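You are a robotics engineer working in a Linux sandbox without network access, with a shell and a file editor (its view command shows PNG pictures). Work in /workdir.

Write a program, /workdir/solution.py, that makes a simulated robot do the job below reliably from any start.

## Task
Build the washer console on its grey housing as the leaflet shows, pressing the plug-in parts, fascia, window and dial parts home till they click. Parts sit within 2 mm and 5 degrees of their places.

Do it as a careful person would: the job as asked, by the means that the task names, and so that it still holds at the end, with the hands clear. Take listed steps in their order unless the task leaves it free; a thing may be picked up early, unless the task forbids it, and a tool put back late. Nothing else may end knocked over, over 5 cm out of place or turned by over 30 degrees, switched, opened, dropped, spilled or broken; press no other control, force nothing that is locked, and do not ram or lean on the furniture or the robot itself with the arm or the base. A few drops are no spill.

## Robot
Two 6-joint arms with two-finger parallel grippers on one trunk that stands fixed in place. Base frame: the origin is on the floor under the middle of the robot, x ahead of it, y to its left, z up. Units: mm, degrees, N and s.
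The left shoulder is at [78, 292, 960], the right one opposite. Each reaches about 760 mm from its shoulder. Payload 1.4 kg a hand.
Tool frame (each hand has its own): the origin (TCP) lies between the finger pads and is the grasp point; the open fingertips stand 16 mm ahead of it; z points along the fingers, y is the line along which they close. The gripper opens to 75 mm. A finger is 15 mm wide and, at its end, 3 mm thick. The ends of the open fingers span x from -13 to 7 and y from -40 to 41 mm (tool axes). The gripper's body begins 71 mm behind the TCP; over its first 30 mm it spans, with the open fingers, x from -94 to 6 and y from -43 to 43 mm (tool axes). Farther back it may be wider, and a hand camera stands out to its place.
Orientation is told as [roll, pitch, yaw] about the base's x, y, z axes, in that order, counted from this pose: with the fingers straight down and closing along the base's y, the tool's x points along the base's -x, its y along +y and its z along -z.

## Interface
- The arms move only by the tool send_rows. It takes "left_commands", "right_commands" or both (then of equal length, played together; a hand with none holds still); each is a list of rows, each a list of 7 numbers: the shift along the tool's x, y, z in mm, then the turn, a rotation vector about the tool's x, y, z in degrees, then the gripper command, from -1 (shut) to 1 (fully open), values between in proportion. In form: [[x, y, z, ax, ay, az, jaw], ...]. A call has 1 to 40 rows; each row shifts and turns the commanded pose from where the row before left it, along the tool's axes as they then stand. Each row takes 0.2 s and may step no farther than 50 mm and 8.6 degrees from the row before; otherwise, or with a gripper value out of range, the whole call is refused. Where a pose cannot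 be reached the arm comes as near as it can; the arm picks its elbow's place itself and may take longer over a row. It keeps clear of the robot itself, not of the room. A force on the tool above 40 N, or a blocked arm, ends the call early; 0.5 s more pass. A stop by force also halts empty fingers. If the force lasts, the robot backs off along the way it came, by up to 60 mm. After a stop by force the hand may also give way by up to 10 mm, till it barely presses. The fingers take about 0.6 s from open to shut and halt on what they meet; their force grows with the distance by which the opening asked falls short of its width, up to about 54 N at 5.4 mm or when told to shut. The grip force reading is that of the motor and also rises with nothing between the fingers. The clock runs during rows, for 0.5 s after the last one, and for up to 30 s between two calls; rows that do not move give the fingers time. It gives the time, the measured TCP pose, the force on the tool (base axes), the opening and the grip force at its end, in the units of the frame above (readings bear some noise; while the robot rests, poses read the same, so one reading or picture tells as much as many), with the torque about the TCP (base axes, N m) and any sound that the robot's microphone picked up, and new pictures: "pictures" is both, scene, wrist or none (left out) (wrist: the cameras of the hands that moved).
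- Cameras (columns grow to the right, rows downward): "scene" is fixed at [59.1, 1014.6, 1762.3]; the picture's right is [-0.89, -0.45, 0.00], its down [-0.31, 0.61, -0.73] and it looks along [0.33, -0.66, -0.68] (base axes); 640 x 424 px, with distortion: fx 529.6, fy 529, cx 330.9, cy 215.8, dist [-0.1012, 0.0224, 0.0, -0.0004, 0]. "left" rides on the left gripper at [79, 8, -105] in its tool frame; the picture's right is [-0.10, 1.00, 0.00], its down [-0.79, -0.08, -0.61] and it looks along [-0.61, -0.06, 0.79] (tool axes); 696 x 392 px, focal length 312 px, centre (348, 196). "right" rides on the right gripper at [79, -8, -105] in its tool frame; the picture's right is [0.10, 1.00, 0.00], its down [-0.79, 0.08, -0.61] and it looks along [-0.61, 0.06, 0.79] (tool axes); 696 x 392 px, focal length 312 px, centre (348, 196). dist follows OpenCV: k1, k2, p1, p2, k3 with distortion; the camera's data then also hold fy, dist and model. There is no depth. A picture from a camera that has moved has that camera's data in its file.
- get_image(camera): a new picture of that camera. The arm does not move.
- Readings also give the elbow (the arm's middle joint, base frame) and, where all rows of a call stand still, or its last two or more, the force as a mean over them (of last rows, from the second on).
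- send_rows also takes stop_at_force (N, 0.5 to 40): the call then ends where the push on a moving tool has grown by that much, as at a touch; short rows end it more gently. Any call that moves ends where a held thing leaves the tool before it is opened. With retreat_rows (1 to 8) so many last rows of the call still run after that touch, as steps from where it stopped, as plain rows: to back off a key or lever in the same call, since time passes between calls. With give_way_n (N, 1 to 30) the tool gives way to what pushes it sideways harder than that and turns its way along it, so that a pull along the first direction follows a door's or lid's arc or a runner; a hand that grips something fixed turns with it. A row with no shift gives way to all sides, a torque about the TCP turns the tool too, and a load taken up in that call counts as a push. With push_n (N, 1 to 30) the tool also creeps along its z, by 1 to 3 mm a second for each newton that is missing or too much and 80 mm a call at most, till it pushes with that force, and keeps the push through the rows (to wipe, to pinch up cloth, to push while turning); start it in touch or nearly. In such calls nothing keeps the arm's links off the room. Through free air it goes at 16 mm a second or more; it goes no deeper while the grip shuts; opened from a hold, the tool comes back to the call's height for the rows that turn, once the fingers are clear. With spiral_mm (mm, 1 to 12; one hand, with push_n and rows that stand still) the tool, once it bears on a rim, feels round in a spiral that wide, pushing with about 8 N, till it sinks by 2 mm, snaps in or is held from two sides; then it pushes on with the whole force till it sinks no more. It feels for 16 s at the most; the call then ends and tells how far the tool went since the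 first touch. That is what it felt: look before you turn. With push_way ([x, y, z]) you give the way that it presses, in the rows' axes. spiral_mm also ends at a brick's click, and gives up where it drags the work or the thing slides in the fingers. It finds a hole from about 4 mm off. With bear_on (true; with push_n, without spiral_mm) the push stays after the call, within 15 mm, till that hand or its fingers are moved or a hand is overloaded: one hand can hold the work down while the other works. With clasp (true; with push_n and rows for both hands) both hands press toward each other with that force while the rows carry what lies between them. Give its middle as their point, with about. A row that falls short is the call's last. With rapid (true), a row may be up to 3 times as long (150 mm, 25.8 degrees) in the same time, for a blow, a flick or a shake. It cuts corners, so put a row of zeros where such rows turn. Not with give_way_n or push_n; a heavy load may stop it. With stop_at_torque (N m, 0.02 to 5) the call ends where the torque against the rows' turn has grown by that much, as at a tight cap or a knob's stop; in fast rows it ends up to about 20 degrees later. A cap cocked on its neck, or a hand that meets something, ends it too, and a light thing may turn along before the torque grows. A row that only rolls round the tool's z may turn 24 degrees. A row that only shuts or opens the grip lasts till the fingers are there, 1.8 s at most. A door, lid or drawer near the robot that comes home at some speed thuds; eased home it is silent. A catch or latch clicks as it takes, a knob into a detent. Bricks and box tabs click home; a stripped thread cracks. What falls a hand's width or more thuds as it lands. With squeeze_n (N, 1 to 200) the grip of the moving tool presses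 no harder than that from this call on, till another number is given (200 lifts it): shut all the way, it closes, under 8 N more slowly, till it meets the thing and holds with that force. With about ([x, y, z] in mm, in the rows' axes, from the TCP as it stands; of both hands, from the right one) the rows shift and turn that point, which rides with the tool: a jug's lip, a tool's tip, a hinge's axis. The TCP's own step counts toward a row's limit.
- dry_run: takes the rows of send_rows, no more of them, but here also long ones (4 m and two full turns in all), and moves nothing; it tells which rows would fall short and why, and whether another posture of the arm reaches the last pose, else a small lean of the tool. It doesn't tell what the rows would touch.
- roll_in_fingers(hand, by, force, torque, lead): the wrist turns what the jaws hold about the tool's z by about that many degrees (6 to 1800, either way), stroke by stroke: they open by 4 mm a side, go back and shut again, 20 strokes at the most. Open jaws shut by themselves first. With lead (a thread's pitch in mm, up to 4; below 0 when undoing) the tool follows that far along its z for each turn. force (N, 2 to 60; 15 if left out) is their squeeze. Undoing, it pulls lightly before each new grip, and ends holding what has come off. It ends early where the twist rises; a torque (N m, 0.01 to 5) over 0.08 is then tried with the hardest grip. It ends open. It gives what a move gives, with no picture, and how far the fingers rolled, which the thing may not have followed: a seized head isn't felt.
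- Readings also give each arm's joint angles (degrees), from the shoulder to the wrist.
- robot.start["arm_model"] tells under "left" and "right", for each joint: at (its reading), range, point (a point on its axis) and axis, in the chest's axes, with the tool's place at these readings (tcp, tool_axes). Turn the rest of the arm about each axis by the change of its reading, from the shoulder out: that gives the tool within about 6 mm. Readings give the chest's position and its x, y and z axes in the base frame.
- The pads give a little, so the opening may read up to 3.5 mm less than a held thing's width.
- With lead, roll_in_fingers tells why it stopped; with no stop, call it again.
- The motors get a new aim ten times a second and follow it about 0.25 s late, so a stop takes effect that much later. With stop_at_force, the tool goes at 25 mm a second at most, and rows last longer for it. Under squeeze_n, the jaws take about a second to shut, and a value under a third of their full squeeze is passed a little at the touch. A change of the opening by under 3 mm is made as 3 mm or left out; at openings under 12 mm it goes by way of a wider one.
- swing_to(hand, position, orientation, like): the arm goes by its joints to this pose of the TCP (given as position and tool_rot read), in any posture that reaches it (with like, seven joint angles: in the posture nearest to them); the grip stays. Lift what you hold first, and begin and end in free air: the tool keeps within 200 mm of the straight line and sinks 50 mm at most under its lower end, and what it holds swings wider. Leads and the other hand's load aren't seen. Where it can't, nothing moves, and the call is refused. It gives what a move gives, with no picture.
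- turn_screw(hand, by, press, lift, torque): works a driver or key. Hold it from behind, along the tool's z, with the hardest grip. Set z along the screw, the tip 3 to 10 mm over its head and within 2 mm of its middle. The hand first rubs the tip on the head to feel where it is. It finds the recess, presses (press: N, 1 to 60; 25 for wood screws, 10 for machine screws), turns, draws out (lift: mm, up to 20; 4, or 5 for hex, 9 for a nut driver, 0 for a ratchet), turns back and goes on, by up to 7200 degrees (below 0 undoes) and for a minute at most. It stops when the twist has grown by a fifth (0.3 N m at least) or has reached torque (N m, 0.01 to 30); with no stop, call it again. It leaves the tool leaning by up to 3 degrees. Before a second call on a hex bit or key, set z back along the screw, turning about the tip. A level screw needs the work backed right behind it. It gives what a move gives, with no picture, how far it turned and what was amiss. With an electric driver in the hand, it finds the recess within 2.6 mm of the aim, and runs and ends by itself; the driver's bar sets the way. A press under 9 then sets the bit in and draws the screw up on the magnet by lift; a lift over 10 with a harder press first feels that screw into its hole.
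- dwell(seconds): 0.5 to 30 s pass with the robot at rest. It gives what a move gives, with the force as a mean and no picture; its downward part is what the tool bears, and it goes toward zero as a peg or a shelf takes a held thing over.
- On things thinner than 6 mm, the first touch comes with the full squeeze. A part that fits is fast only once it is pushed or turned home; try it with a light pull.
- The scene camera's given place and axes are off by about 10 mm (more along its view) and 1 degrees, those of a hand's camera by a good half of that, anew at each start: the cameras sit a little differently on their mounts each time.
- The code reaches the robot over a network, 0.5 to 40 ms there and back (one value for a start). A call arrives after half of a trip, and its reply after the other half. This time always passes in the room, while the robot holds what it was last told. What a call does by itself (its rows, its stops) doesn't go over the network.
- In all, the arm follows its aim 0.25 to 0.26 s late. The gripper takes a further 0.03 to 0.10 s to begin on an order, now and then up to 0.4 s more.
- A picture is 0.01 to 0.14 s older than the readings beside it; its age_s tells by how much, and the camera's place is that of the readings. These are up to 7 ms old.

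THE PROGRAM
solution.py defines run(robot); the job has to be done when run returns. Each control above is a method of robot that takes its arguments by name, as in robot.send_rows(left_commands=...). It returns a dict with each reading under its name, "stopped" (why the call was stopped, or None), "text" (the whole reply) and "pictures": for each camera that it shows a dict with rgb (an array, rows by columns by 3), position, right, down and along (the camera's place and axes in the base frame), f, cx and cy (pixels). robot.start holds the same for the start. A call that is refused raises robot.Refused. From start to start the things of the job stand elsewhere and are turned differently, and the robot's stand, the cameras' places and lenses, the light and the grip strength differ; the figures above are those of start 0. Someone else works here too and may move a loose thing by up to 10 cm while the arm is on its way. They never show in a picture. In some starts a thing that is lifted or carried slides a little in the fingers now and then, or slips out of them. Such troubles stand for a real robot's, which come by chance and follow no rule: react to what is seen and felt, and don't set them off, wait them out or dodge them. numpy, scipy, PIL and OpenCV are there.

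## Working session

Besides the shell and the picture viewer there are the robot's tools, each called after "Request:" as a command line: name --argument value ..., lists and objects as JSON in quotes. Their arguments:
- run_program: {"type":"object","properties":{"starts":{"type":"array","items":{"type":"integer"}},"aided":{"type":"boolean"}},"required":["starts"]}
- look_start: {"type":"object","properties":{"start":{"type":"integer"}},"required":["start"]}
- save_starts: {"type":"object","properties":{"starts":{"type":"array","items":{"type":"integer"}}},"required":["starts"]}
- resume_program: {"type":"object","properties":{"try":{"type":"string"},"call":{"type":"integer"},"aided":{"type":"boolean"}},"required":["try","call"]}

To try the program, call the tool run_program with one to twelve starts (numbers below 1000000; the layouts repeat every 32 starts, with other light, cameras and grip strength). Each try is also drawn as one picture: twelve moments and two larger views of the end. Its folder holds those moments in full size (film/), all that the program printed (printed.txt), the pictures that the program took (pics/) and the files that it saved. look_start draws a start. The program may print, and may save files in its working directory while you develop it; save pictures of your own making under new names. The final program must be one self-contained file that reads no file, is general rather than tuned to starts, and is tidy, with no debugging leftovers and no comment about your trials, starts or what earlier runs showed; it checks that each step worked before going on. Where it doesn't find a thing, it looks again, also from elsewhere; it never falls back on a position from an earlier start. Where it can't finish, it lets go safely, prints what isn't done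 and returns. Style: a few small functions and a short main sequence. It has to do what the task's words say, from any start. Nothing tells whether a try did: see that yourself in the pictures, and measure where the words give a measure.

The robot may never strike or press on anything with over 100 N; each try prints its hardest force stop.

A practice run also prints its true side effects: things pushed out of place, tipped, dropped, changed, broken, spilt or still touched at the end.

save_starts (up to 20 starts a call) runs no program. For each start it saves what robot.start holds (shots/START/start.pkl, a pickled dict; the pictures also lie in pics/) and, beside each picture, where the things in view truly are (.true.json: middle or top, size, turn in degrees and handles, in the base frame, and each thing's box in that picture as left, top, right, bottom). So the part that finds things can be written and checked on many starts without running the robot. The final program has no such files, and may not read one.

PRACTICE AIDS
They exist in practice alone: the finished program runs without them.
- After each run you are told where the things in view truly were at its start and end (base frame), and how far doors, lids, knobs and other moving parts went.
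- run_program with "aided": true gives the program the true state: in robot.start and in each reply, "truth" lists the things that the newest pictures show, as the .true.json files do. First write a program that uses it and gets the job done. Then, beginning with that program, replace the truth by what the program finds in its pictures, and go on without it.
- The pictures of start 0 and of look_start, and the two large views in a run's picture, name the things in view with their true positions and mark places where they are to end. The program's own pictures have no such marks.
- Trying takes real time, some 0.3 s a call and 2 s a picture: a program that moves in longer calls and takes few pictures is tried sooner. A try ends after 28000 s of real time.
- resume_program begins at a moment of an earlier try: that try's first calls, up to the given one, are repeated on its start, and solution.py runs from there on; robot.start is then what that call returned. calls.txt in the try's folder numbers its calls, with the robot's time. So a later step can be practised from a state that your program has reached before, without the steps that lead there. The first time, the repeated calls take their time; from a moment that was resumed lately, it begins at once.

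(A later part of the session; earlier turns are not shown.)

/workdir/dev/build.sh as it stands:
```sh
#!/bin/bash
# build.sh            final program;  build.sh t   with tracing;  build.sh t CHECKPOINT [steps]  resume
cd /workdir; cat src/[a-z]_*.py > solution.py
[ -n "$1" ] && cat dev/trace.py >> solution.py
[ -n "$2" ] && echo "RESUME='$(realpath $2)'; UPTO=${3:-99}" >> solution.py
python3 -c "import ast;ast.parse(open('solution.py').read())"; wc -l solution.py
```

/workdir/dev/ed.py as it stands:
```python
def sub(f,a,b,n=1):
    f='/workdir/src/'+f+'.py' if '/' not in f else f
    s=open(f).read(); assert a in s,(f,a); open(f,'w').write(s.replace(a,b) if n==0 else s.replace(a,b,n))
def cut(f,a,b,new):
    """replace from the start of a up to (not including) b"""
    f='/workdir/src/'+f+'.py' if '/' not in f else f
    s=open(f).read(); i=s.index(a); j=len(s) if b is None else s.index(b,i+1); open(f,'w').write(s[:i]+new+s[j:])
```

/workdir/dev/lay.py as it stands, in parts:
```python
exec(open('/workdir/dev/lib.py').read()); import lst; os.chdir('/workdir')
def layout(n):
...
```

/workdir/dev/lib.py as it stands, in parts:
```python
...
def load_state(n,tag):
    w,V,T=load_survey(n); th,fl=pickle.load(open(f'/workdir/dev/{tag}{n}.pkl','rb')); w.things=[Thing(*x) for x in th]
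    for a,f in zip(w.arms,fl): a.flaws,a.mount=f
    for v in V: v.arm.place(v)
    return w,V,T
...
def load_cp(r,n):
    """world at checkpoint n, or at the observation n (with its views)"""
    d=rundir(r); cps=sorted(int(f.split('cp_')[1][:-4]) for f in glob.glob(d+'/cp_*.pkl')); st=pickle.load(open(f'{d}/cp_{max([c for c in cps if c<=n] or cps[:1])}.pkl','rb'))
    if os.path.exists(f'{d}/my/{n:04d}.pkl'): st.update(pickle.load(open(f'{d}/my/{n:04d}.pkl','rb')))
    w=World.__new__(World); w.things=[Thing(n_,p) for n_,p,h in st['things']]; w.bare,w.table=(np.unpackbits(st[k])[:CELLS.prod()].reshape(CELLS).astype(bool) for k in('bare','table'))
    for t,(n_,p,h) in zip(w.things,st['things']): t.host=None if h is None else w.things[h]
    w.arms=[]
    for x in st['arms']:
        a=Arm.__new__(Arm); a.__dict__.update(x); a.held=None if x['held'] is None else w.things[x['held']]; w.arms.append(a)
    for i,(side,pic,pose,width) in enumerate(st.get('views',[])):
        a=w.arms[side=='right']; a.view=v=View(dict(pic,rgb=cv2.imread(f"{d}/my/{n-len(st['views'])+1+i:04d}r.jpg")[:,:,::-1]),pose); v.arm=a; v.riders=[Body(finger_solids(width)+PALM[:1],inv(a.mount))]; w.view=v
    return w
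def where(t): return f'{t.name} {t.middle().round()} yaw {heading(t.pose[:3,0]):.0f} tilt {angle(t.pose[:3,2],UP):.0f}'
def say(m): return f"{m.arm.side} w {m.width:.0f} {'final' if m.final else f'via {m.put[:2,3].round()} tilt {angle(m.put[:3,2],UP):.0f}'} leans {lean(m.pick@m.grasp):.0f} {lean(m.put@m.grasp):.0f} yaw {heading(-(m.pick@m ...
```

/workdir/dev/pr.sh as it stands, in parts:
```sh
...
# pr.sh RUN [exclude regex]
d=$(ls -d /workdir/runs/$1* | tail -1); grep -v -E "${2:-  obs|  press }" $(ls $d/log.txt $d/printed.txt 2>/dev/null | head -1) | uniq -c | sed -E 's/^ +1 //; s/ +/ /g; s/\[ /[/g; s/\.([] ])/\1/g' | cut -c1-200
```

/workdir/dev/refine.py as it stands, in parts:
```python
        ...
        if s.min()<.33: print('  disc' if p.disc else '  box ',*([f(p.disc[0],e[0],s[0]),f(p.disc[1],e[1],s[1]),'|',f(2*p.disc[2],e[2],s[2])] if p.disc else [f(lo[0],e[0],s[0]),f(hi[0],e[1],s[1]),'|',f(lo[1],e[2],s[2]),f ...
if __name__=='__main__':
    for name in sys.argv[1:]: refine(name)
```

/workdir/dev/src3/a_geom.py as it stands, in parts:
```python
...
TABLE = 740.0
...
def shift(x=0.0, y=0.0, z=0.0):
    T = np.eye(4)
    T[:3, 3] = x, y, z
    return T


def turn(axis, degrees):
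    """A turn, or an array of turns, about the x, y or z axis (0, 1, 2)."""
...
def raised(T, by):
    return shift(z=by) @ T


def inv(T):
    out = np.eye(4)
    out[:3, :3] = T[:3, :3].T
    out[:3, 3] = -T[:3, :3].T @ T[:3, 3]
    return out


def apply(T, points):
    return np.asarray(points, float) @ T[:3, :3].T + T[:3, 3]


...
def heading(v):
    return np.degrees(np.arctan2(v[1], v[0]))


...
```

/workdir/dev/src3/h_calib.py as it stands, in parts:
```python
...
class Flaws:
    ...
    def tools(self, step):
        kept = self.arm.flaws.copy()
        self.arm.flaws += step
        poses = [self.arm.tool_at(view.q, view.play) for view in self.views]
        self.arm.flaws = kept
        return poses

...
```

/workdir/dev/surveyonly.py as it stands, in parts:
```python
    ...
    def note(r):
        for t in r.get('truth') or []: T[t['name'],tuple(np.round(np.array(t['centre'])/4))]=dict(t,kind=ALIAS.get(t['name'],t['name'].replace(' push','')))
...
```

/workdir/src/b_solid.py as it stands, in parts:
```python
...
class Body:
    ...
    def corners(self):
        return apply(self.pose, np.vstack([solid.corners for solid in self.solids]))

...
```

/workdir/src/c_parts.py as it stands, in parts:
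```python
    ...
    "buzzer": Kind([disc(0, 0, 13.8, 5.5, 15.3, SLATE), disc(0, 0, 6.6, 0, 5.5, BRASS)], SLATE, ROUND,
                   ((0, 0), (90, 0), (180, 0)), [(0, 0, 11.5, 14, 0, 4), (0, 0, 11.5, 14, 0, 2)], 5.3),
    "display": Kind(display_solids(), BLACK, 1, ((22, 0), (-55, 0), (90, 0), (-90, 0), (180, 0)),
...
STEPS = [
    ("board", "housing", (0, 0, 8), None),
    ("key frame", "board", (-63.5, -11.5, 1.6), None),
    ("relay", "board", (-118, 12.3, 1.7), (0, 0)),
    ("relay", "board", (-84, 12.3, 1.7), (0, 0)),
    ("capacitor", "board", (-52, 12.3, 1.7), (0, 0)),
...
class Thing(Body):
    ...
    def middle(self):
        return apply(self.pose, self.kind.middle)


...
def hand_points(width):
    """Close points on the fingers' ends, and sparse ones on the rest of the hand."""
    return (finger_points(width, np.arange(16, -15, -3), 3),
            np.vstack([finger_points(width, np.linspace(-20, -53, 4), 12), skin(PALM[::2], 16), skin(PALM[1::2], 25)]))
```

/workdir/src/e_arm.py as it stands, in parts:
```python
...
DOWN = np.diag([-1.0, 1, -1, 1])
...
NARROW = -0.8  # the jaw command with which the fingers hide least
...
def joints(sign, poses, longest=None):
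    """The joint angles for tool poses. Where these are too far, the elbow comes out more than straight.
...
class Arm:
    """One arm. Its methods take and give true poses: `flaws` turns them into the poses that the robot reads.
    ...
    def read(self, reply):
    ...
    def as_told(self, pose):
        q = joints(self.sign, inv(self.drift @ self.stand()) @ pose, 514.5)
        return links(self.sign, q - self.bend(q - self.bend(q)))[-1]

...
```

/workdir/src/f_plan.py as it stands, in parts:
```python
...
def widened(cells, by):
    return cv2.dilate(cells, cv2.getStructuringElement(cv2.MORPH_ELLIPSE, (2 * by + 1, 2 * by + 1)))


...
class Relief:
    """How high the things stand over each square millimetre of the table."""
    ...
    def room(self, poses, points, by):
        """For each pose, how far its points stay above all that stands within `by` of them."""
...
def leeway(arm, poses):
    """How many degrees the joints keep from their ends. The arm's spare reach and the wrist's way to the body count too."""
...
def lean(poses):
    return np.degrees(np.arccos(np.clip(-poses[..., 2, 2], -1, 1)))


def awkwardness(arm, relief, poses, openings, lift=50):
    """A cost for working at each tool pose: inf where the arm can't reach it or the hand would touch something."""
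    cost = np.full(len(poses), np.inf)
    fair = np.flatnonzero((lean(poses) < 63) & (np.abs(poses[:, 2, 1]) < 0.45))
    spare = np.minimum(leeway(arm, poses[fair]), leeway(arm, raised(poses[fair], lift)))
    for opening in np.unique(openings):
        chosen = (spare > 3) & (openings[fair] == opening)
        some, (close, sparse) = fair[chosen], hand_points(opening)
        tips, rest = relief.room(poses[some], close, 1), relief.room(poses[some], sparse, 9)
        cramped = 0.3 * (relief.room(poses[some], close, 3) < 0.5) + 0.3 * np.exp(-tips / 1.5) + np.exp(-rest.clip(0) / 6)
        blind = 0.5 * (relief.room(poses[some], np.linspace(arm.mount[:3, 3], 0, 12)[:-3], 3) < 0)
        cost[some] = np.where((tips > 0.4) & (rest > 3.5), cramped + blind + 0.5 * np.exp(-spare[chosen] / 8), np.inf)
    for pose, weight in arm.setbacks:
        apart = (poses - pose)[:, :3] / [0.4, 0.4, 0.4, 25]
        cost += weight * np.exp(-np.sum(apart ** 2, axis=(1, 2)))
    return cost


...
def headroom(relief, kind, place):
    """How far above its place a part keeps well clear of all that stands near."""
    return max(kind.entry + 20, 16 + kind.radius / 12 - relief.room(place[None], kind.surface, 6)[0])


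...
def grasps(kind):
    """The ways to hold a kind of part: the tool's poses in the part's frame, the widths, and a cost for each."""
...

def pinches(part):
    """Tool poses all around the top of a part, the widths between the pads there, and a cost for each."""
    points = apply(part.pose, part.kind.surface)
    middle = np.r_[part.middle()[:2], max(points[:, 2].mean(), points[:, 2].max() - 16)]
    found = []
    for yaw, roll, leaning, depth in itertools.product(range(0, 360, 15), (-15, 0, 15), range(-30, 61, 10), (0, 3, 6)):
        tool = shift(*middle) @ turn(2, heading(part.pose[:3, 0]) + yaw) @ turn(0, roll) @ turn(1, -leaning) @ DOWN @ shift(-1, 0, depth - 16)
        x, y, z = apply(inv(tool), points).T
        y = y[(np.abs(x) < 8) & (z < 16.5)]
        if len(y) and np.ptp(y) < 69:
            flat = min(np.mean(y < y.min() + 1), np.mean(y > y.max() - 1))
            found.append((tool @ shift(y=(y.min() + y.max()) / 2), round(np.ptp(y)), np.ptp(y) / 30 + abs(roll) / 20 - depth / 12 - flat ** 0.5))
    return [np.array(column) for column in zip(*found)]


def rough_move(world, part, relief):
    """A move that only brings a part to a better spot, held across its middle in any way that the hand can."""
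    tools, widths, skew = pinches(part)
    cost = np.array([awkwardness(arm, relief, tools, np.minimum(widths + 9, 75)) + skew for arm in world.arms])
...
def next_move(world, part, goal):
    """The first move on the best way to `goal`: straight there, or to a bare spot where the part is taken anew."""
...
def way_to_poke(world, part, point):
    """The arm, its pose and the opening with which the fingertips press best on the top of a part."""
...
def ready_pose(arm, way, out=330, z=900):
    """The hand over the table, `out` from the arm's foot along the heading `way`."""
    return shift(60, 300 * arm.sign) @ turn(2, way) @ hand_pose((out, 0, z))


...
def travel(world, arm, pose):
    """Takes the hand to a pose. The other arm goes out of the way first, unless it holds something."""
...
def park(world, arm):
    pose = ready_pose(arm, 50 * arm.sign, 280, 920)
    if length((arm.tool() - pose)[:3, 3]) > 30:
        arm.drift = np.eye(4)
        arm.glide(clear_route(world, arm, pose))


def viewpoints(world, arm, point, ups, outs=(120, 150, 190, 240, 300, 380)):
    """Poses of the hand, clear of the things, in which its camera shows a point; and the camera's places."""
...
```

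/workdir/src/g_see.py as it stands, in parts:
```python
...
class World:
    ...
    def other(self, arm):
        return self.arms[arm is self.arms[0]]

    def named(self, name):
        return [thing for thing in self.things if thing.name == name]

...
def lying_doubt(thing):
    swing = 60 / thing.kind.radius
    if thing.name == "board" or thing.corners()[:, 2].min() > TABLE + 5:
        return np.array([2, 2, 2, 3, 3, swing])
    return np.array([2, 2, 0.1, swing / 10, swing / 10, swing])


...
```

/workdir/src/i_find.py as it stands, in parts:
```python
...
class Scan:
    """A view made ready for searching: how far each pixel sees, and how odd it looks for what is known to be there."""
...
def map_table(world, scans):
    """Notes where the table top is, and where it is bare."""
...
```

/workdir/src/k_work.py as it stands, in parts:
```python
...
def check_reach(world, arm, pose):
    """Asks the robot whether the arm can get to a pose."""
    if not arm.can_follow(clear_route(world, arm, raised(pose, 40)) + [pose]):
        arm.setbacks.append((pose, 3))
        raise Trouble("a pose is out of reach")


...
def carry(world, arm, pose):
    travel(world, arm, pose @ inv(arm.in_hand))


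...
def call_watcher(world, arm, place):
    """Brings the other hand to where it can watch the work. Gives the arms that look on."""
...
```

Request:
run_program --starts '[27,28,29,30]' --aided true

```text
start 27: the program ran to its end; ended at 103 s after 62 calls; force stops 0; side effects: none; picture: runs/046_start27/film.png
truly, at the start (base frame, mm): console housing middle [420.0, -52.0, 749.0], turned -94.0 degrees; circuit board middle [316.0, -94.0, 763.0], turned -89.0 degrees; key frame middle [511.0, 210.0, 746.0], turned -86.0 degrees; red push key middle [241.0, 71.0, 755.0], turned 54.0 degrees; blue push key middle [210.0, 264.0, 755.0], turned 46.0 degrees; grey push key middle [365.0, 383.0, 755.0], turned 63.0 degrees; grey push key middle [398.0, -421.0, 755.0], turned 34.0 degrees; grey push key middle [195.0, 146.0, 755.0], turned -112.0 degrees; green push key middle [327.0, 128.0, 755.0], turned -173.0 degrees; light ring middle [276.0, -321.0, 751.0], turned 60.0 degrees; console fascia middle [505.0, -50.0, 756.0], turned -90.0 degrees; relay middle [677.0, 154.0, 747.0], turned 170.0 degrees; film capacitor middle [563.0, 133.0, 745.0], turned 168.0 degrees; buzzer middle [650.0, 214.0, 748.0], turned 166.0 degrees; time display middle [256.0, 195.0, 746.0], turned 147.0 degrees; selector rotor middle [506.0, -484.0, 750.0], turned 141.0 degrees
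truly, at the end (base frame, mm): console housing middle [420.0, -52.0, 749.0], turned -94.0 degrees; circuit board middle [316.0, -94.0, 763.0], turned -89.0 degrees; key frame middle [511.0, 210.0, 746.0], turned -86.0 degrees; blue push key middle [210.0, 264.0, 755.0], turned 46.0 degrees; grey push key middle [398.0, -421.0, 755.0], turned 34.0 degrees; grey push key middle [195.0, 146.0, 755.0], turned -112.0 degrees; green push key middle [327.0, 128.0, 755.0], turned -173.0 degrees; light ring middle [276.0, -321.0, 751.0], turned 60.0 degrees; console fascia middle [505.0, -50.0, 756.0], turned -90.0 degrees; relay middle [555.0, 338.0, 747.0], turned -118.0 degrees; relay middle [677.0, 154.0, 747.0], turned 170.0 degrees; film capacitor middle [563.0, 133.0, 745.0], turned 168.0 degrees; buzzer middle [650.0, 214.0, 748.0], turned 166.0 degrees; time display middle [256.0, 195.0, 746.0], turned 147.0 degrees; selector rotor middle [506.0, -484.0, 750.0], turned 141.0 degrees; display window middle [447.0, -353.0, 754.0], turned -92.0 degrees
17 | true; | 25 | found; unknown | [] | calls | 62

start 28: the program ran to its end; ended at 108 s after 62 calls; force stops 0; side effects: none; picture: runs/046_start28/film.png
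truly, at the start (base frame, mm): console housing middle [410.0, 60.0, 749.0], turned -89.0 degrees; circuit board middle [320.0, 75.0, 763.0], turned -87.0 degrees; key frame middle [665.0, 318.0, 746.0], turned -133.0 degrees; red push key middle [317.0, 324.0, 755.0], turned 43.0 degrees; blue push key middle [300.0, -215.0, 755.0], turned -124.0 degrees; grey push key middle [570.0, 201.0, 755.0], turned -173.0 degrees; grey push key middle [225.0, -127.0, 755.0], turned -156.0 degrees; grey push key middle [279.0, 307.0, 755.0], turned -63.0 degrees; green push key middle [593.0, -93.0, 755.0], turned -153.0 degrees; light ring middle [575.0, -190.0, 751.0], turned -105.0 degrees; console fascia middle [505.0, 50.0, 756.0], turned -90.0 degrees; relay middle [549.0, 261.0, 747.0], turned -44.0 degrees; relay middle [429.0, 438.0, 747.0], turned -56.0 degrees; film capacitor middle [263.0, 264.0, 745.0], turned 109.0 degrees; buzzer middle [259.0, 160.0, 748.0], turned -121.0 degrees; time display middle [219.0, 353.0, 746.0], turned 111.0 degrees
truly, at the end (base frame, mm): console housing middle [410.0, 60.0, 749.0], turned -89.0 degrees; circuit board middle [320.0, 75.0, 763.0], turned -87.0 degrees; key frame middle [665.0, 318.0, 746.0], turned -133.0 degrees; red push key middle [317.0, 324.0, 755.0], turned 43.0 degrees; blue push key middle [300.0, -215.0, 755.0], turned -124.0 degrees; grey push key middle [570.0, 201.0, 755.0], turned -173.0 degrees; grey push key middle [225.0, -127.0, 755.0], turned -156.0 degrees; grey push key middle [279.0, 307.0, 755.0], turned -63.0 degrees; green push key middle [593.0, -93.0, 755.0], turned -153.0 degrees; light ring middle [575.0, -190.0, 751.0], turned -105.0 degrees; console fascia middle [505.0, 50.0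, 756.0], turned -90.0 degrees; relay middle [549.0, 261.0, 747.0], turned -44.0 degrees; relay middle [429.0, 438.0, 747.0], turned -56.0 degrees; film capacitor middle [263.0, 264.0, 745.0], turned 109.0 degrees; buzzer middle [259.0, 160.0, 748.0], turned -121.0 degrees; time display middle [219.0, 353.0, 746.0], turned 111.0 degrees
16 | true; | 25 | found; unknown | [] | calls | 62

start 29: the program ran to its end; ended at 247 s after 118 calls; force stops 0; side effects: none; picture: runs/046_start29/film.png
truly, at the start (base frame, mm): console housing middle [459.0, -73.0, 749.0], turned -88.0 degrees; circuit board middle [359.0, -52.0, 763.0], turned -92.0 degrees; key frame middle [605.0, 270.0, 746.0], turned 113.0 degrees; red push key middle [287.0, 5.0, 755.0], turned -164.0 degrees; blue push key middle [273.0, -177.0, 755.0], turned -149.0 degrees; grey push key middle [254.0, 66.0, 755.0], turned 138.0 degrees; grey push key middle [417.0, -447.0, 755.0], turned -12.0 degrees; grey push key middle [250.0, -212.0, 755.0], turned 166.0 degrees; green push key middle [241.0, -12.0, 755.0], turned -166.0 degrees; light ring middle [575.0, -310.0, 751.0], turned 101.0 degrees; console fascia middle [576.0, -32.0, 756.0], turned -103.0 degrees; relay middle [385.0, 149.0, 747.0], turned -20.0 degrees; relay middle [338.0, 289.0, 747.0], turned -1.0 degrees; film capacitor middle [542.0, 166.0, 745.0], turned -78.0 degrees; buzzer middle [469.0, 358.0, 748.0], turned 143.0 degrees; time display middle [392.0, 293.0, 746.0], turned -128.0 degrees
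truly, at the end (base frame, mm): console housing middle [459.0, -73.0, 749.0], turned -88.0 degrees; key frame middle [605.0, 270.0, 746.0], turned 113.0 degrees; blue push key middle [273.0, -177.0, 755.0], turned -149.0 degrees; grey push key middle [417.0, -447.0, 755.0], turned -12.0 degrees; grey push key middle [250.0, -212.0, 755.0], turned 166.0 degrees; green push key middle [241.0, -12.0, 755.0], turned -166.0 degrees; light ring middle [575.0, -310.0, 751.0], turned 101.0 degrees; console fascia middle [576.0, -32.0, 756.0], turned -103.0 degrees; relay middle [385.0, 149.0, 747.0], turned -20.0 degrees; relay middle [338.0, 289.0, 747.0], turned -1.0 degrees; film capacitor middle [542.0, 166.0, 745.0], turned -78.0 degrees; time display middle [392.0, 293.0, 746.0], turned -128.0 degrees; selector rotor middle [643.0, -319.0, 750.0], turned -15.0 degrees; display window middle [500.0, -352.0, 754.0], turned -90.0 degrees; dial bezel middle [395.0, -329.0, 749.0], turned 20.0 degrees; programme grip middle [626.0, -410.0, 749.0], turned 122.0 degrees
17 | true; | 25 | found; unknown | [] | calls | 118

start 30: the program ran to its end; ended at 108 s after 62 calls; force stops 0; side effects: none; picture: runs/046_start30/film.png
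truly, at the start (base frame, mm): console housing middle [421.0, 17.0, 749.0], turned -93.0 degrees; circuit board middle [315.0, 50.0, 763.0], turned -90.0 degrees; key frame middle [639.0, 362.0, 746.0], turned 137.0 degrees; red push key middle [251.0, -54.0, 755.0], turned -33.0 degrees; blue push key middle [563.0, 98.0, 755.0], turned 53.0 degrees; grey push key middle [249.0, 410.0, 755.0], turned 97.0 degrees; grey push key middle [238.0, -256.0, 755.0], turned 87.0 degrees; grey push key middle [244.0, -150.0, 755.0], turned 127.0 degrees; green push key middle [201.0, 295.0, 755.0], turned 137.0 degrees; light ring middle [219.0, 98.0, 751.0], turned -93.0 degrees; console fascia middle [505.0, 50.0, 756.0], turned -90.0 degrees; relay middle [302.0, 252.0, 747.0], turned 141.0 degrees; relay middle [359.0, 35.0, 747.0], turned -84.0 degrees; film capacitor middle [337.0, 333.0, 745.0], turned -83.0 degrees; buzzer middle [570.0, 207.0, 748.0], turned 22.0 degrees; time display middle [224.0, 210.0, 746.0], turned 99.0 degrees
truly, at the end (base frame, mm): console housing middle [421.0, 17.0, 749.0], turned -93.0 degrees; circuit board middle [315.0, 50.0, 763.0], turned -90.0 degrees; key frame middle [639.0, 362.0, 746.0], turned 137.0 degrees; red push key middle [251.0, -54.0, 755.0], turned -33.0 degrees; blue push key middle [563.0, 98.0, 755.0], turned 53.0 degrees; grey push key middle [249.0, 410.0, 755.0], turned 97.0 degrees; grey push key middle [244.0, -150.0, 755.0], turned 127.0 degrees; green push key middle [201.0, 295.0, 755.0], turned 137.0 degrees; light ring middle [219.0, 98.0, 751.0], turned -93.0 degrees; console fascia middle [505.0, 50.0, 756.0], turned -90.0 degrees; relay middle [302.0, 252.0, 747.0], turned 141.0 degrees;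 film capacitor middle [337.0, 333.0, 745.0], turned -83.0 degrees; buzzer middle [570.0, 207.0, 748.0], turned 22.0 degrees; time display middle [224.0, 210.0, 746.0], turned 99.0 degrees; selector rotor middle [573.0, -222.0, 750.0], turned -158.0 degrees; display window middle [374.0, -291.0, 754.0], turned -110.0 degrees
16 | true; | 25 | found; unknown | [] | calls | 62
```

```bash
cd /workdir; export OMP_NUM_THREADS=1; cat > dev/virtual.py <<'E'
# virtual.py LAYOUT... : plans all steps with ideal execution
exec(open('/workdir/dev/lib.py').read())
def world_of(n):
    for d in sorted(glob.glob('/workdir/runs/*_start*'),reverse=True):
        if int(d.split('start')[1])%32==n and glob.glob(d+'/cp_*.pkl') and os.path.exists(d+'/log.txt') and 'CHECKPOINT survey' in open(d+'/log.txt').read():
            w=load_cp(d.split('/')[-1],0); break
    else:
        w,V,T=load_state(n,'th'); map_table(w,[Scan(v,[]) for v in V]); taken_soon = Relief([t for t in w.things if t.kind.grips and t.name != "board"]).top
        w.bare |= w.table & (widened(np.uint8(taken_soon > TABLE), 14) > 0)
    for a in w.arms: a.setbacks=[]; a.drift=np.eye(4); a.jaw=NARROW
    return w
def put(arm,pose):
    arm.told=arm.aim=arm.as_told(pose); arm.q=joints(arm.sign,arm.told)
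    if arm.held: arm.held.pose=pose@arm.in_hand
Arm.can_follow=lambda s,p:True
Arm.glide=lambda s,p:put(s,p[-1])
_rough=rough_move
def rough_move(*a): ROUGH.append(1); return _rough(*a)
def simulate(n,verbose=False):
    w=world_of(n); out=[]; total=0
    for a in w.arms: put(a,ready_pose(a,50*a.sign,280,920))
    for name,hn,place,clicks in STEPS:
        host=w.named(hn)[0]; goal=host.pose@shift(*place); part=min([t for t in w.named(name) if not t.host],key=lambda t:t.middle()[0]); note=[]; t0=time.time(); bad=False; start=where(part)
        for k in range(7):
            ROUGH.clear()
            try:
                if not any(len(viewpoints(w,a,part.middle(),(150,200),(60,110,160,220,300,380))[0]) for a in w.arms): note.append('NOVIEW'); bad=True
                m=next_move(w,part,goal); a=m.arm; total+=1; note.append(('ROUGH ' if ROUGH else '')+say(m)); part.pose=m.pick; a.width=m.width+9
                bad|=bool(ROUGH) or k>1
                try:
                    travel(w,a,raised(m.pick@m.grasp,40)); check_reach(w,a,m.pick@m.grasp); check_reach(w,a,m.put@m.grasp)
                    a.held,a.in_hand,a.width=part,inv(m.grasp),m.width; put(a,raised(m.pick@m.grasp,35))
                    if m.final:
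                        high=headroom(Relief([t for t in w.things if t is not part]),part.kind,m.put); carry(w,a,raised(m.put,high))
                        if len(call_watcher(w,a,m.put))<2: note.append('NOWATCH'); bad=True
                    else: carry(w,a,raised(m.put,25))
                except Trouble as e:
                    note.append(f'!{e}'); bad=True; a.setbacks.append(((m.put if a.held else m.pick)@m.grasp,.4)); a.held=None; part.pose=m.pick; put(a,ready_pose(a,50*a.sign,280,920)); continue
                a.held=None; put(a,raised(m.put@m.grasp,32)); part.pose=m.put
                try: park(w,w.other(a))
                except Trouble as e: note.append(f'!park {e}'); bad=True
                if m.final: break
            except Trouble as e: note.append(f'FAIL {e}'); bad=True; break
        else: note.append('FAIL loop')
        part.pose,part.host=goal,host
        if clicks:
            try: way_to_poke(w,part,clicks)
            except Trouble: note.append('NOPOKE'); bad|=bool(part.kind.loose)
        if bad or verbose: out.append(f'  {start}: '+' | '.join(note))
    print(n,'moves',total,*out,sep='\n' if out else ' ',flush=True)
ROUGH=[]
if __name__=='__main__':
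    for n in sys.argv[1:]: simulate(int(n.rstrip('v')),'v' in n)
E
time python3 dev/virtual.py 4 2>&1 | tail -30
```

```text
4
moves
24
  key frame [671. 178. 745.] yaw 82 tilt 0: FAIL no way to take the key frame
  knob [ 764. -471.  749.] yaw -31 tilt 0: FAIL no way to take the knob
real	1m32.031s
user	1m30.772s
sys	0m0.683s
```

```bash
cd /workdir; export OMP_NUM_THREADS=1; cat > /tmp/e.py <<'E'
exec(open('/workdir/dev/ed.py').read())
cut('f_plan','def pinches(part):','def rough_move','''def pinches(part):
    """Tool poses all around the top of a part, the widths between the pads there, and a cost for each."""
    points = apply(part.pose, part.kind.surface)
    middle = np.r_[part.middle()[:2], max(points[:, 2].mean(), points[:, 2].max() - 16)]
    found = []
    for yaw, roll, leaning in itertools.product(range(0, 360, 15), range(-20, 21, 10), range(-30, 56, 5)):
        tool = shift(*middle) @ turn(2, heading(part.pose[:3, 0]) + yaw) @ turn(0, roll) @ turn(1, -leaning) @ DOWN @ shift(-1, 0, -16)
        x, y, z = apply(inv(tool), points).T
        for depth in (-3, 0, 3, 6):
            held, near = (y[(np.abs(x) < 8) & (z < ahead + depth)] for ahead in (15, 20))
            if len(held) and np.ptp(near) < min(69, np.ptp(held) + 3):
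                flat = min(np.mean(held < held.min() + 1), np.mean(held > held.max() - 1))
                cost = np.ptp(held) / 30 + abs(roll) / 20 - depth / 12 - flat ** 0.5
                found.append((tool @ shift(0, (held.min() + held.max()) / 2, depth), round(np.ptp(held)), cost))
    return [np.array(column) for column in zip(*found)]


''')
E
python3 /tmp/e.py; sed -i "s/print(n,'moves',total,\*out,sep='\\\\n' if out else ' ',flush=True)/print(f'{n} moves {total}',*out,sep='\\\\n',flush=True)/" dev/virtual.py; grep -n "moves" dev/virtual.py
(python3 dev/virtual.py 4 5 3 0 1 2 6 7 8 9 10 11 12 13 14 15 > /tmp/v1.txt 2>&1 &) ; (python3 dev/virtual.py 21 18 31 16 17 19 20 22 23 24 25 26 27 28 29 30 > /tmp/v2.txt 2>&1 &); sleep 420; cat /tmp/v1.txt /tmp/v2.txt
```

```text
50:    print(f'{n} moves {total}',*out,sep='\n',flush=True)
4 moves 26
  key frame [671. 178. 745.] yaw 82 tilt 0: ROUGH left w 31 via [464. 336.] tilt 0 leans 31 32 yaw 106 | left w 22 final leans 35 35 yaw 52
  knob [ 764. -471.  749.] yaw -31 tilt 0: FAIL no way to take the knob
5 moves 35
  key frame [707. 285. 745.] yaw 117 tilt 0: ROUGH left w 34 via [416. 240.] tilt 0 leans 45 45 yaw -33 | left w 22 via [392.  12.] tilt 0 leans 5 5 yaw 27 | right w 22 final leans 15 15 yaw 120
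  relay [349. 127. 747.] yaw 164 tilt 90: left w 19 via [375.  86.] tilt 90 leans 0 0 yaw 74 | right w 19 via [380.  24.] tilt 0 leans 35 55 yaw -60 | right w 19 final leans 20 20 yaw 90
  relay [400. 137. 747.] yaw 138 tilt 90: left w 19 via [387.   4.] tilt 90 leans 0 0 yaw -132 | left w 19 via [392.  24.] tilt 0 leans 35 55 yaw 60 | right w 19 final leans 20 20 yaw 120
  capacitor [742.   0. 745.] yaw -141 tilt 90: FAIL no way to take the capacitor
  display [449. 345. 746.] yaw -104 tilt 23: ROUGH left w 25 via [438. 346.] tilt 23 leans 0 0 yaw 76 | ROUGH left w 25 via [438. 346.] tilt 23 leans 0 0 yaw -44 | ROUGH left w 25 via [438. 346.] tilt 23 leans 0 0 yaw -44 | ROUGH left w 25 via [438. 346.] tilt 23 leans 0 0 yaw -44 | ROUGH left w 25 via [438. 346.] tilt 23 leans 0 0 yaw -44 | ROUGH left w 25 via [438. 346.] tilt 23 leans 0 0 yaw -44 | ROUGH left w 25 via [438. 346.] tilt 23 leans 0 0 yaw -44 | FAIL loop
  light ring [ 801. -349.  751.] yaw 17 tilt 0: FAIL no way to take the light ring
  window [ 609. -299.  754.] yaw 89 tilt 0: ROUGH right w 36 via [ 440. -300.] tilt 0 leans 20 20 yaw -106 | right w 34 via [ 380. -150.] tilt 0 leans 0 0 yaw -61 | left w 58 final leans 25 25 yaw -60
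3 moves 28
  capacitor [509. 309. 745.] yaw -121 tilt 90: left w 18 via [536. 212.] tilt 90 leans 1 0 yaw -31 | left w 18 via [320.  72.] tilt 0 leans 35 55 yaw 90 | right w 18 final leans 15 15 yaw 90
  rotor [ 625. -207.  750.] yaw 2 tilt 107: ROUGH right w 44 via [ 352. -521.] tilt 107 leans 30 30 yaw 2 | right w 25 via [ 277. -461.] tilt 38 leans 42 27 yaw 2 | right w 14 final leans 23 15 yaw 60
0 moves 28
  rotor [678. -82. 750.] yaw -124 tilt 107: ROUGH right w 29 via [345. -52.] tilt 107 leans 45 45 yaw -4 | right w 25 via [457. -37.] tilt 38 leans 42 27 yaw 86 | right w 14 final leans 13 25 yaw -60
Traceback (most recent call last):
  File "/workdir/dev/virtual.py", line 53, in <module>
    for n in sys.argv[1:]: simulate(int(n.rstrip('v')),'v' in n)
                           ~~~~~~~~^^^^^^^^^^^^^^^^^^^^^^^^^^^^^
  File "/workdir/dev/virtual.py", line 20, in simulate
    w=world_of(n); out=[]; total=0
  File "/workdir/dev/virtual.py", line 8, in world_of
    w,V,T=load_state(n,'th'); map_table(w,[Scan(v,[]) for v in V]); taken_soon = Relief([t for t in w.things if t.kind.grips and t.name != "board"]).top
          ~~~~~~~~~~^^^^^^^^
  File "<string>", line 57, in load_state
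  File "<string>", line 29, in load_survey
KeyError: 1
21 moves 25
  window [ 587. -202.  755.] yaw 96 tilt 4: ROUGH right w 37 via [332. -72.] tilt 4 leans 20 20 yaw -99 | left w 58 final leans 19 15 yaw -114
18 moves 31
  capacitor [701. 144. 745.] yaw -137 tilt 90: ROUGH left w 18 via [383. 447.] tilt 90 leans 50 50 yaw -47 | left w 18 final leans 35 55 yaw -108
  buzzer [364. 212. 748.] yaw 22 tilt 179: ROUGH left w 13 via [272.  -0.] tilt 179 leans 0 0 yaw 52 | ROUGH right w 13 via [272.  -0.] tilt 179 leans 0 0 yaw 52 | ROUGH right w 13 via [272.  -0.] tilt 179 leans 0 0 yaw 52 | ROUGH right w 13 via [272.  -0.] tilt 179 leans 0 0 yaw 52 | ROUGH right w 13 via [272.  -0.] tilt 179 leans 0 0 yaw 52 | ROUGH right w 13 via [272.  -0.] tilt 179 leans 0 0 yaw 52 | ROUGH right w 13 via [272.  -0.] tilt 179 leans 0 0 yaw 52 | FAIL loop
  fascia [ 523. -132.  757.] yaw -90 tilt 0: right w 60 final leans 10 10 yaw 90 | !park no clear way for the left arm
31 moves 28
  relay [739. 133. 747.] yaw -67 tilt 90: ROUGH left w 23 via [389. 442.] tilt 90 leans 50 50 yaw -22 | left w 19 via [380. 290.] tilt 90 leans 0 0 yaw 23 | left w 19 final leans 35 55 yaw 90
  display [540. 169. 752.] yaw -68 tilt 90: left w 50 via [377. 294.] tilt 55 leans 10 45 yaw 22 | left w 50 via [271. -81.] tilt 22 leans 30 47 yaw 60 | right w 24 final leans 22 0 yaw -30
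16 moves 28
  relay [542. 363. 747.] yaw 134 tilt 90: left w 19 via [385. 490.] tilt 90 leans 10 10 yaw 44 | left w 19 via [356. 498.] tilt 0 leans 35 55 yaw 120 | left w 19 final leans 5 5 yaw -30
  rotor [230. 201. 750.] yaw -152 tilt 107: left w 25 via [390. 492.] tilt 107 leans 8 8 yaw -62 | left w 25 via [361. -61.] tilt 38 leans 27 42 yaw 120 | right w 14 final leans 23 15 yaw -60
  grey key [ 389. -212.  754.] yaw -1 tilt 1: right w 14 final leans 25 25 yaw 75 | !park no clear way for the left arm
```

```bash
cd /workdir; export OMP_NUM_THREADS=1; python3 - <<'E'
exec(open('/workdir/dev/ed.py').read())
sub('/workdir/dev/virtual.py',"os.path.exists(d+'/log.txt') and 'CHECKPOINT survey' in open(d+'/log.txt').read()","any('CHECKPOINT survey' in open(f).read() for f in glob.glob(d+'/*.txt'))")
E
(python3 dev/virtual.py 1 2 6 7 8 9 10 11 12 13 14 15 > /tmp/v3.txt 2>&1 &) ; cat > /tmp/a.py <<'E'
__name__='x'; exec(open('/workdir/dev/virtual.py').read())
w=world_of(5)
for name,hn,place,c in STEPS[:6]:
    host=w.named(hn)[0]; p=[t for t in w.named(name) if not t.host][0]; p.pose,p.host=host.pose@shift(*place),host
part=w.named('display')[0]; goal=w.named('board')[0].pose@shift(*STEPS[6][2]); print(goal[:3,3],heading(goal[:3,0]))
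relief=Relief([t for t in w.things if t is not part]); holds,widths,_=grasps(part.kind); tools=goal@holds
for arm in w.arms:
    sp=np.minimum(leeway(arm,tools),leeway(arm,raised(tools,50)))
    for i in np.flatnonzero((sp>-3)&(lean(tools)<55)):
        cl,sparse=hand_points(widths[i]+4); print(arm.side,widths[i],round(heading(-tools[i][:3,0])),round(lean(tools[i])),sp[i].round(1),relief.room(tools[i:i+1],cl,1),relief.room(tools[i:i+1],sparse,9),joints(arm.sign,tools[i]).round())
E
python3 /tmp/a.py | head -60
```

```text
[570.39  53.53 756.02] 87.85110953434902
left 50 -2 20 2.8 [-3.85] [26.95] [27. 74. 32. 56. 98. 23.]
left 50 -2 25 18.0 [-4.22] [25.48] [ 27.  65.  51.  41. 100.  23.]
left 50 -2 30 33.2 [-4.57] [23.81] [ 28.  60.  63.  30. 103.  23.]
left 50 -2 35 48.2 [-4.89] [21.94] [ 29.  56.  72.  20. 105.  22.]
left 50 -2 40 62.9 [-5.18] [19.89] [ 29.  53.  80.  10. 107.  22.]
left 50 -2 45 67.4 [-5.44] [17.69] [ 30.  51.  87.  -0. 109.  21.]
left 50 -2 50 66.9 [-3.74] [15.33] [ 31.  50.  93. -10. 112.  20.]
left 50 -2 20 2.9 [-4.79] [28.83] [27. 74. 32. 56. 98. 23.]
left 50 -2 25 18.3 [-2.41] [27.3] [ 27.  65.  51.  41. 100.  23.]
left 50 -2 30 33.6 [-2.83] [25.54] [ 28.  59.  63.  30. 103.  23.]
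left 50 -2 35 48.7 [-3.25] [23.58] [ 29.  56.  73.  20. 105.  22.]
left 50 -2 40 63.5 [-3.65] [21.43] [ 30.  53.  81.  10. 107.  22.]
left 50 -2 45 67.8 [-4.03] [19.1] [ 30.  51.  88.  -0. 110.  21.]
left 50 -2 50 66.8 [-4.39] [16.62] [ 31.  50.  94. -10. 112.  20.]
left 24 -92 30 -2.4 [12.24] [31.21] [ 21.  84.  12.  74.  62. -69.]
left 24 -92 35 2.9 [12.05] [29.34] [ 19.  76.  30.  62.  57. -69.]
left 24 -92 40 8.0 [11.92] [33.1] [ 18.  73.  38.  56.  52. -70.]
left 24 -92 45 12.9 [11.84] [30.89] [ 16.  71.  43.  52.  47. -70.]
left 24 -92 50 17.4 [11.8] [20.37] [ 15.  70.  47.  47.  42. -70.]
left 24 88 50 16.9 [5.68] [-3.15] [  9.  78.  47.  46.  40. 100.]
left 24 88 45 16.7 [8.42] [4.38] [ 10.  77.  47.  49.  45. 101.]
left 24 88 40 16.3 [11.2] [14.8] [ 11.  76.  46.  51.  51. 101.]
left 24 88 35 15.7 [12.05] [23.83] [ 12.  75.  44.  54.  56. 102.]
left 24 88 30 13.8 [12.24] [27.7] [ 13.  75.  42.  57.  61. 102.]
left 24 88 25 10.3 [12.46] [26.79] [ 14.  75.  38.  61.  66. 103.]
left 24 88 20 6.3 [12.73] [30.53] [ 16.  77.  33.  65.  71. 104.]
left 24 88 15 1.8 [13.04] [33.26] [ 17.  80.  25.  71.  75. 105.]
left 24 88 10 -3.0 [13.39] [35.06] [ 18.  84.  11.  82.  80. 107.]
left 24 -92 30 -2.5 [13.97] [32.94] [ 21.  83.  12.  74.  62. -69.]
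left 24 -92 35 2.8 [13.69] [36.45] [ 19.  76.  30.  62.  57. -69.]
left 24 -92 40 8.0 [13.45] [34.63] [ 18.  73.  38.  57.  52. -70.]
left 24 -92 45 12.8 [13.25] [32.31] [ 16.  71.  43.  52.  47. -70.]
left 24 -92 50 17.3 [13.08] [21.65] [ 15.  70.  47.  48.  42. -71.]
left 24 88 50 17.2 [6.96] [-5.03] [  9.  78.  47.  47.  40. 100.]
left 24 88 45 16.9 [9.84] [5.64] [ 10.  76.  47.  49.  45. 100.]
left 24 88 40 16.4 [12.73] [16.33] [ 11.  75.  46.  52.  50. 101.]
left 24 88 35 15.8 [13.69] [25.46] [ 12.  75.  44.  54.  56. 102.]
left 24 88 30 13.7 [13.97] [29.43] [ 13.  75.  42.  57.  61. 102.]
left 24 88 25 10.2 [14.27] [28.6] [ 14.  75.  38.  61.  66. 103.]
left 24 88 20 6.1 [14.61] [32.41] [ 15.  76.  33.  65.  71. 104.]
left 24 88 15 1.6 [14.97] [35.19] [ 17.  80.  25.  72.  75. 105.]
right 50 -2 35 -1.7 [-4.89] [21.94] [ 39.  85.  13.  54. 112.  35.]
right 50 -2 40 10.8 [-5.18] [19.89] [ 40.  72.  42.  34. 115.  34.]
right 50 -2 45 23.1 [-5.44] [17.69] [ 41.  68.  54.  23. 119.  33.]
right 50 -2 50 34.9 [-3.74] [15.33] [ 42.  65.  62.  12. 122.  32.]
right 50 -2 35 -1.3 [-3.25] [23.58] [ 39.  85.  14.  54. 112.  35.]
right 50 -2 40 11.3 [-3.65] [21.43] [ 40.  72.  42.  34. 115.  34.]
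right 50 -2 45 23.6 [-4.03] [19.1] [ 41.  67.  54.  22. 119.  33.]
right 50 -2 50 35.5 [-4.39] [16.62] [ 42.  64.  63.  12. 122.  32.]
right 24 88 45 -0.1 [11.84] [17.18] [ 27.  86.  12.  55.  52. -52.]
right 24 88 50 8.8 [11.8] [3.92] [ 26.  77.  35.  38.  47. -50.]
right 24 88 55 17.4 [11.81] [-9.38] [ 25.  74.  45.  28.  43. -49.]
right 24 88 45 0.2 [13.25] [18.59] [ 27.  86.  13.  55.  52. -52.]
right 24 88 50 9.1 [13.08] [5.21] [ 26.  77.  36.  38.  47. -51.]
right 24 88 55 17.7 [12.96] [-8.23] [ 25.  73.  46.  28.  43. -49.]
```

```bash
sleep 560; tail -n +14 /tmp/v2.txt | cut -c1-420; cat /tmp/v3.txt | cut -c1-420
```

```text
17 moves 27
  key frame [608. 336. 746.] yaw 78 tilt 0: ROUGH left w 22 via [380. 450.] tilt 0 leans 25 25 yaw -102 | left w 22 final leans 0 0 yaw -42
19 moves 27
  relay [563. 161. 747.] yaw 134 tilt 90: left w 19 via [320. 302.] tilt 90 leans 20 20 yaw 44 | left w 19 via [320. 312.] tilt 0 leans 35 55 yaw 90 | left w 19 final leans 5 5 yaw -60
  capacitor [356. 253. 745.] yaw -36 tilt 90: left w 18 via [361. 268.] tilt 90 leans 0 0 yaw 54 | left w 18 via [356. 276.] tilt 0 leans 35 55 yaw 120 | left w 18 final leans 10 10 yaw -60
20 moves 31
  relay [676. 148. 747.] yaw -30 tilt 91: ROUGH left w 19 via [385. 458.] tilt 91 leans 45 45 yaw -30 | left w 19 via [397. 340.] tilt 90 leans 1 0 yaw 60 | left w 19 via [392. 348.] tilt 0 leans 35 55 yaw 120 | left w 19 final leans 5 5 yaw 60
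  capacitor [486. 244. 745.] yaw 122 tilt 90: left w 18 via [548. 152.] tilt 90 leans 5 5 yaw 32 | left w 18 via [ 476. -150.] tilt 0 leans 35 55 yaw 90 | right w 18 final leans 5 5 yaw 90
  buzzer [726. 245. 747.] yaw -89 tilt 90: left w 14 via [536. 154.] tilt 90 leans 45 45 yaw 1 | left w 14 via [ 476. -150.] tilt 0 leans 35 55 yaw 90 | right w 14 final leans 5 5 yaw 90
  rotor [ 563. -242.  750.] yaw 13 tilt 107: right w 25 via [ 536. -232.] tilt 107 leans 8 8 yaw -77 | right w 25 via [ 308. -325.] tilt 38 leans 42 27 yaw 90 | right w 14 final leans 23 15 yaw 90
22 moves 30
  relay [407. 277. 747.] yaw 180 tilt 90: ROUGH left w 19 via [390. 450.] tilt 90 leans 20 20 yaw -0 | left w 19 via [385. 442.] tilt 90 leans 1 0 yaw -0 | left w 19 via [356. 348.] tilt 0 leans 35 55 yaw 120 | left w 19 final leans 5 5 yaw -60
  relay [580. 467. 747.] yaw 78 tilt 90: left w 19 via [356. 338.] tilt 90 leans 20 20 yaw -12 | left w 19 via [356. 348.] tilt 0 leans 35 55 yaw 90 | left w 19 final leans 5 5 yaw -60
  rotor [ 274. -114.  750.] yaw -104 tilt 107: right w 25 via [ 428. -130.] tilt 107 leans 2 2 yaw -14 | right w 25 via [ 421. -211.] tilt 38 leans 42 27 yaw 90 | right w 14 final leans 18 20 yaw -60
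  window [ 562. -241.  754.] yaw 85 tilt 3: ROUGH right w 33 via [ 428. -198.] tilt 3 leans 0 0 yaw -95 | right w 58 final leans 18 15 yaw -35
23 moves 27
  rotor [224.  -9. 750.] yaw -2 tilt 107: left w 25 via [476.  68.] tilt 107 leans 28 28 yaw -92 | right w 14 via [483. -59.] tilt 38 leans 37 32 yaw 90 | right w 14 final leans 23 15 yaw -60
24 moves 25
1 moves 26
  board [316.  -0. 763.] yaw -90 tilt 0: left w 18 final leans 5 5 yaw -90 | !park no clear way for the right arm
  relay [612. 236. 747.] yaw -3 tilt 90: ROUGH left w 19 via [385. 458.] tilt 90 leans 25 25 yaw -3 | left w 19 via [385. 442.] tilt 90 leans 1 0 yaw 57 | left w 19 final leans 35 55 yaw 120
  capacitor [208.  57. 745.] yaw 56 tilt 91: left w 18 via [361. 170.] tilt 90 leans 11 10 yaw -34 | left w 18 via [356. 162.] tilt 0 leans 35 55 yaw -120 | left w 18 final leans 5 5 yaw -60
2 moves 26
  relay [207. 128. 747.] yaw 3 tilt 90: ROUGH left w 19 via [388. 455.] tilt 90 leans 15 15 yaw 3 | left w 19 via [385. 442.] tilt 90 leans 0 0 yaw 33 | left w 19 final leans 35 55 yaw 120
6 moves 25
7 moves 29
  key frame [607. 423. 746.] yaw 91 tilt 0: ROUGH left w 26 via [440. 288.] tilt 0 leans 15 15 yaw -104 | left w 22 final leans 0 0 yaw -89
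  capacitor [568. 514. 745.] yaw 161 tilt 90: left w 18 via [505. 502.] tilt 90 leans 25 25 yaw 71 | left w 18 via [500. 510.] tilt 0 leans 35 55 yaw 120 | left w 18 final leans 10 10 yaw -0
8 moves 26
  relay [336. 242. 747.] yaw -172 tilt 90: left w 19 via [320. 290.] tilt 90 leans 0 0 yaw -82 | left w 19 via [320. 300.] tilt 0 leans 35 55 yaw 90 | left w 19 final leans 0 0 yaw -60
  rotor [214.  88. 750.] yaw -65 tilt 107: right w 25 via [ 320. -178.] tilt 107 leans 3 3 yaw 25 | right w 25 via [ 320. -199.] tilt 38 leans 42 27 yaw 90 | left w 14 final leans 28 10 yaw -90
9 moves 25
  key frame [577.  38. 746.] yaw 82 tilt 0: ROUGH left w 26 via [380. 498.] tilt 0 leans 40 40 yaw -83 | left w 22 final leans 0 0 yaw -38
```

```bash
cd /workdir; export OMP_NUM_THREADS=1; cat > /tmp/e.py <<'E'
exec(open('/workdir/dev/ed.py').read())
sub('f_plan',"chosen = (spare > 3) & (openings[fair] == opening)","chosen = (spare > 1) & (openings[fair] == opening)")
sub('f_plan',"""        cost[some] = np.where((tips > 0.4) & (rest > 3.5), cramped + blind + 0.5 * np.exp(-spare[chosen] / 8), np.inf)
""","""        barely = 3 * ((0.4 - tips).clip(0) + (3.5 - rest).clip(0) / 2 + (3 - spare[chosen]).clip(0))
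        cost[some] = np.where((tips > -1.5) & (rest > 0), cramped + blind + barely + 0.5 * np.exp(-spare[chosen] / 8), np.inf)
""")
sub('f_plan',"0.3 * np.exp(-tips / 1.5)","0.3 * np.exp(-tips.clip(0) / 1.5)")
sub('c_parts',"[(0, 0, 11.5, 14, 0, 4), (0, 0, 11.5, 14, 0, 2)], 5.3)","[(0, 0, 11.5, 14, 0, 4), (0, 0, 11.5, 14, 0, 2), (0, 0, 9, 14, 0, 2)], 5.3)")
sub('g_see','''    if thing.name == "board" or thing.corners()[:, 2].min() > TABLE + 5:
        return np.array([2, 2, 2, 3, 3, swing])
''','''    if thing.name == "board":
        return np.array([2, 2, 2, 3, 3, swing])
    if thing.corners()[:, 2].min() > TABLE + 5:
        return np.array([2, 2, 2, 0.7, 0.7, swing])
''')
E
python3 /tmp/e.py; sleep 200; tail -n +31 /tmp/v2.txt | cut -c1-330; tail -n +16 /tmp/v3.txt | cut -c1-330; pgrep -f virtual.py
```

```text
24 moves 25
25 moves 27
  window [ 581. -343.  753.] yaw 97 tilt 1: ROUGH right w 33 via [ 440. -360.] tilt 1 leans 0 3 yaw 97 | right w 34 final leans 11 10 yaw -83
26 moves 27
  relay [414. 504. 747.] yaw 179 tilt 89: left w 19 via [385. 478.] tilt 90 leans 1 0 yaw 89 | left w 19 via [380. 486.] tilt 0 leans 35 55 yaw 120 | left w 19 final leans 5 5 yaw 60
  capacitor [648. 400. 745.] yaw -125 tilt 91: left w 18 via [505. 502.] tilt 90 leans 36 35 yaw -35 | left w 18 via [500. 510.] tilt 0 leans 35 55 yaw 120 | left w 18 final leans 10 10 yaw -0
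  knob [ 781. -227.  749.] yaw -9 tilt 1: FAIL no way to take the knob
27 moves 26
  relay [678. 151. 747.] yaw 170 tilt 90: ROUGH left w 19 via [359.  57.] tilt 90 leans 45 45 yaw -10 | left w 19 via [373.  80.] tilt 90 leans 1 0 yaw 20 | left w 19 final leans 35 55 yaw -120
10 moves 26
  relay [617. 261. 747.] yaw -11 tilt 91: ROUGH left w 19 via [401. 148.] tilt 91 leans 25 25 yaw -11 | left w 19 via [397. 158.] tilt 90 leans 1 0 yaw -11 | left w 19 final leans 35 55 yaw -120
11 moves 26
  rotor [237.  24. 750.] yaw -105 tilt 107: right w 25 via [ 332. -178.] tilt 107 leans 3 3 yaw -15 | right w 25 via [ 349. -199.] tilt 38 leans 42 27 yaw 90 | right w 14 final leans 23 15 yaw -60
Traceback (most recent call last):
  File "/workdir/dev/virtual.py", line 53, in <module>
    for n in sys.argv[1:]: simulate(int(n.rstrip('v')),'v' in n)
                           ~~~~~~~~^^^^^^^^^^^^^^^^^^^^^^^^^^^^^
  File "/workdir/dev/virtual.py", line 23, in simulate
    host=w.named(hn)[0]; goal=host.pose@shift(*place); part=min([t for t in w.named(name) if not t.host],key=lambda t:t.middle()[0]); note=[]; t0=time.time(); bad=False; start=where(part)
                                                            ~~~^^^^^^^^^^^^^^^^^^^^^^^^^^^^^^^^^^^^^^^^^^^^^^^^^^^^^^^^^^^^^^^^^^^^^
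ValueError: min() iterable argument is empty
19975
```

```bash
cd /workdir; export OMP_NUM_THREADS=1; timeout 170 python3 dev/virtual.py 18 2>&1 | cut -c1-330; tail -n 6 /tmp/v2.txt | cut -c1-300; dev/build.sh t
```

```text
18 moves 26
  fascia [ 523. -132.  757.] yaw -90 tilt 0: right w 60 final leans 10 10 yaw 90 | !park no clear way for the left arm
27 moves 26
  relay [678. 151. 747.] yaw 170 tilt 90: ROUGH left w 19 via [359.  57.] tilt 90 leans 45 45 yaw -10 | left w 19 via [373.  80.] tilt 90 leans 1 0 yaw 20 | left w 19 final leans 35 55 yaw -120
28 moves 28
  key frame [666. 315. 746.] yaw 47 tilt 0: ROUGH left w 26 via [392. 522.] tilt 0 leans 45 45 yaw 32 | left w 22 final leans 0 0 yaw -13
  relay [431. 435. 747.] yaw -55 tilt 90: left w 19 via [385. 442.] tilt 90 leans 0 0 yaw 35 | left w 19 via [380. 450.] tilt 0 leans 35 55 yaw 120 | left w 19 final leans 5 5 yaw -30
  relay [551. 258. 747.] yaw -43 tilt 91: left w 19 via [385. 442.] tilt 90 leans 16 15 yaw 47 | left w 19 via [380. 450.] tilt 0 leans 35 55 yaw 120 | left w 19 final leans 5 5 yaw -30
2129 solution.py
```

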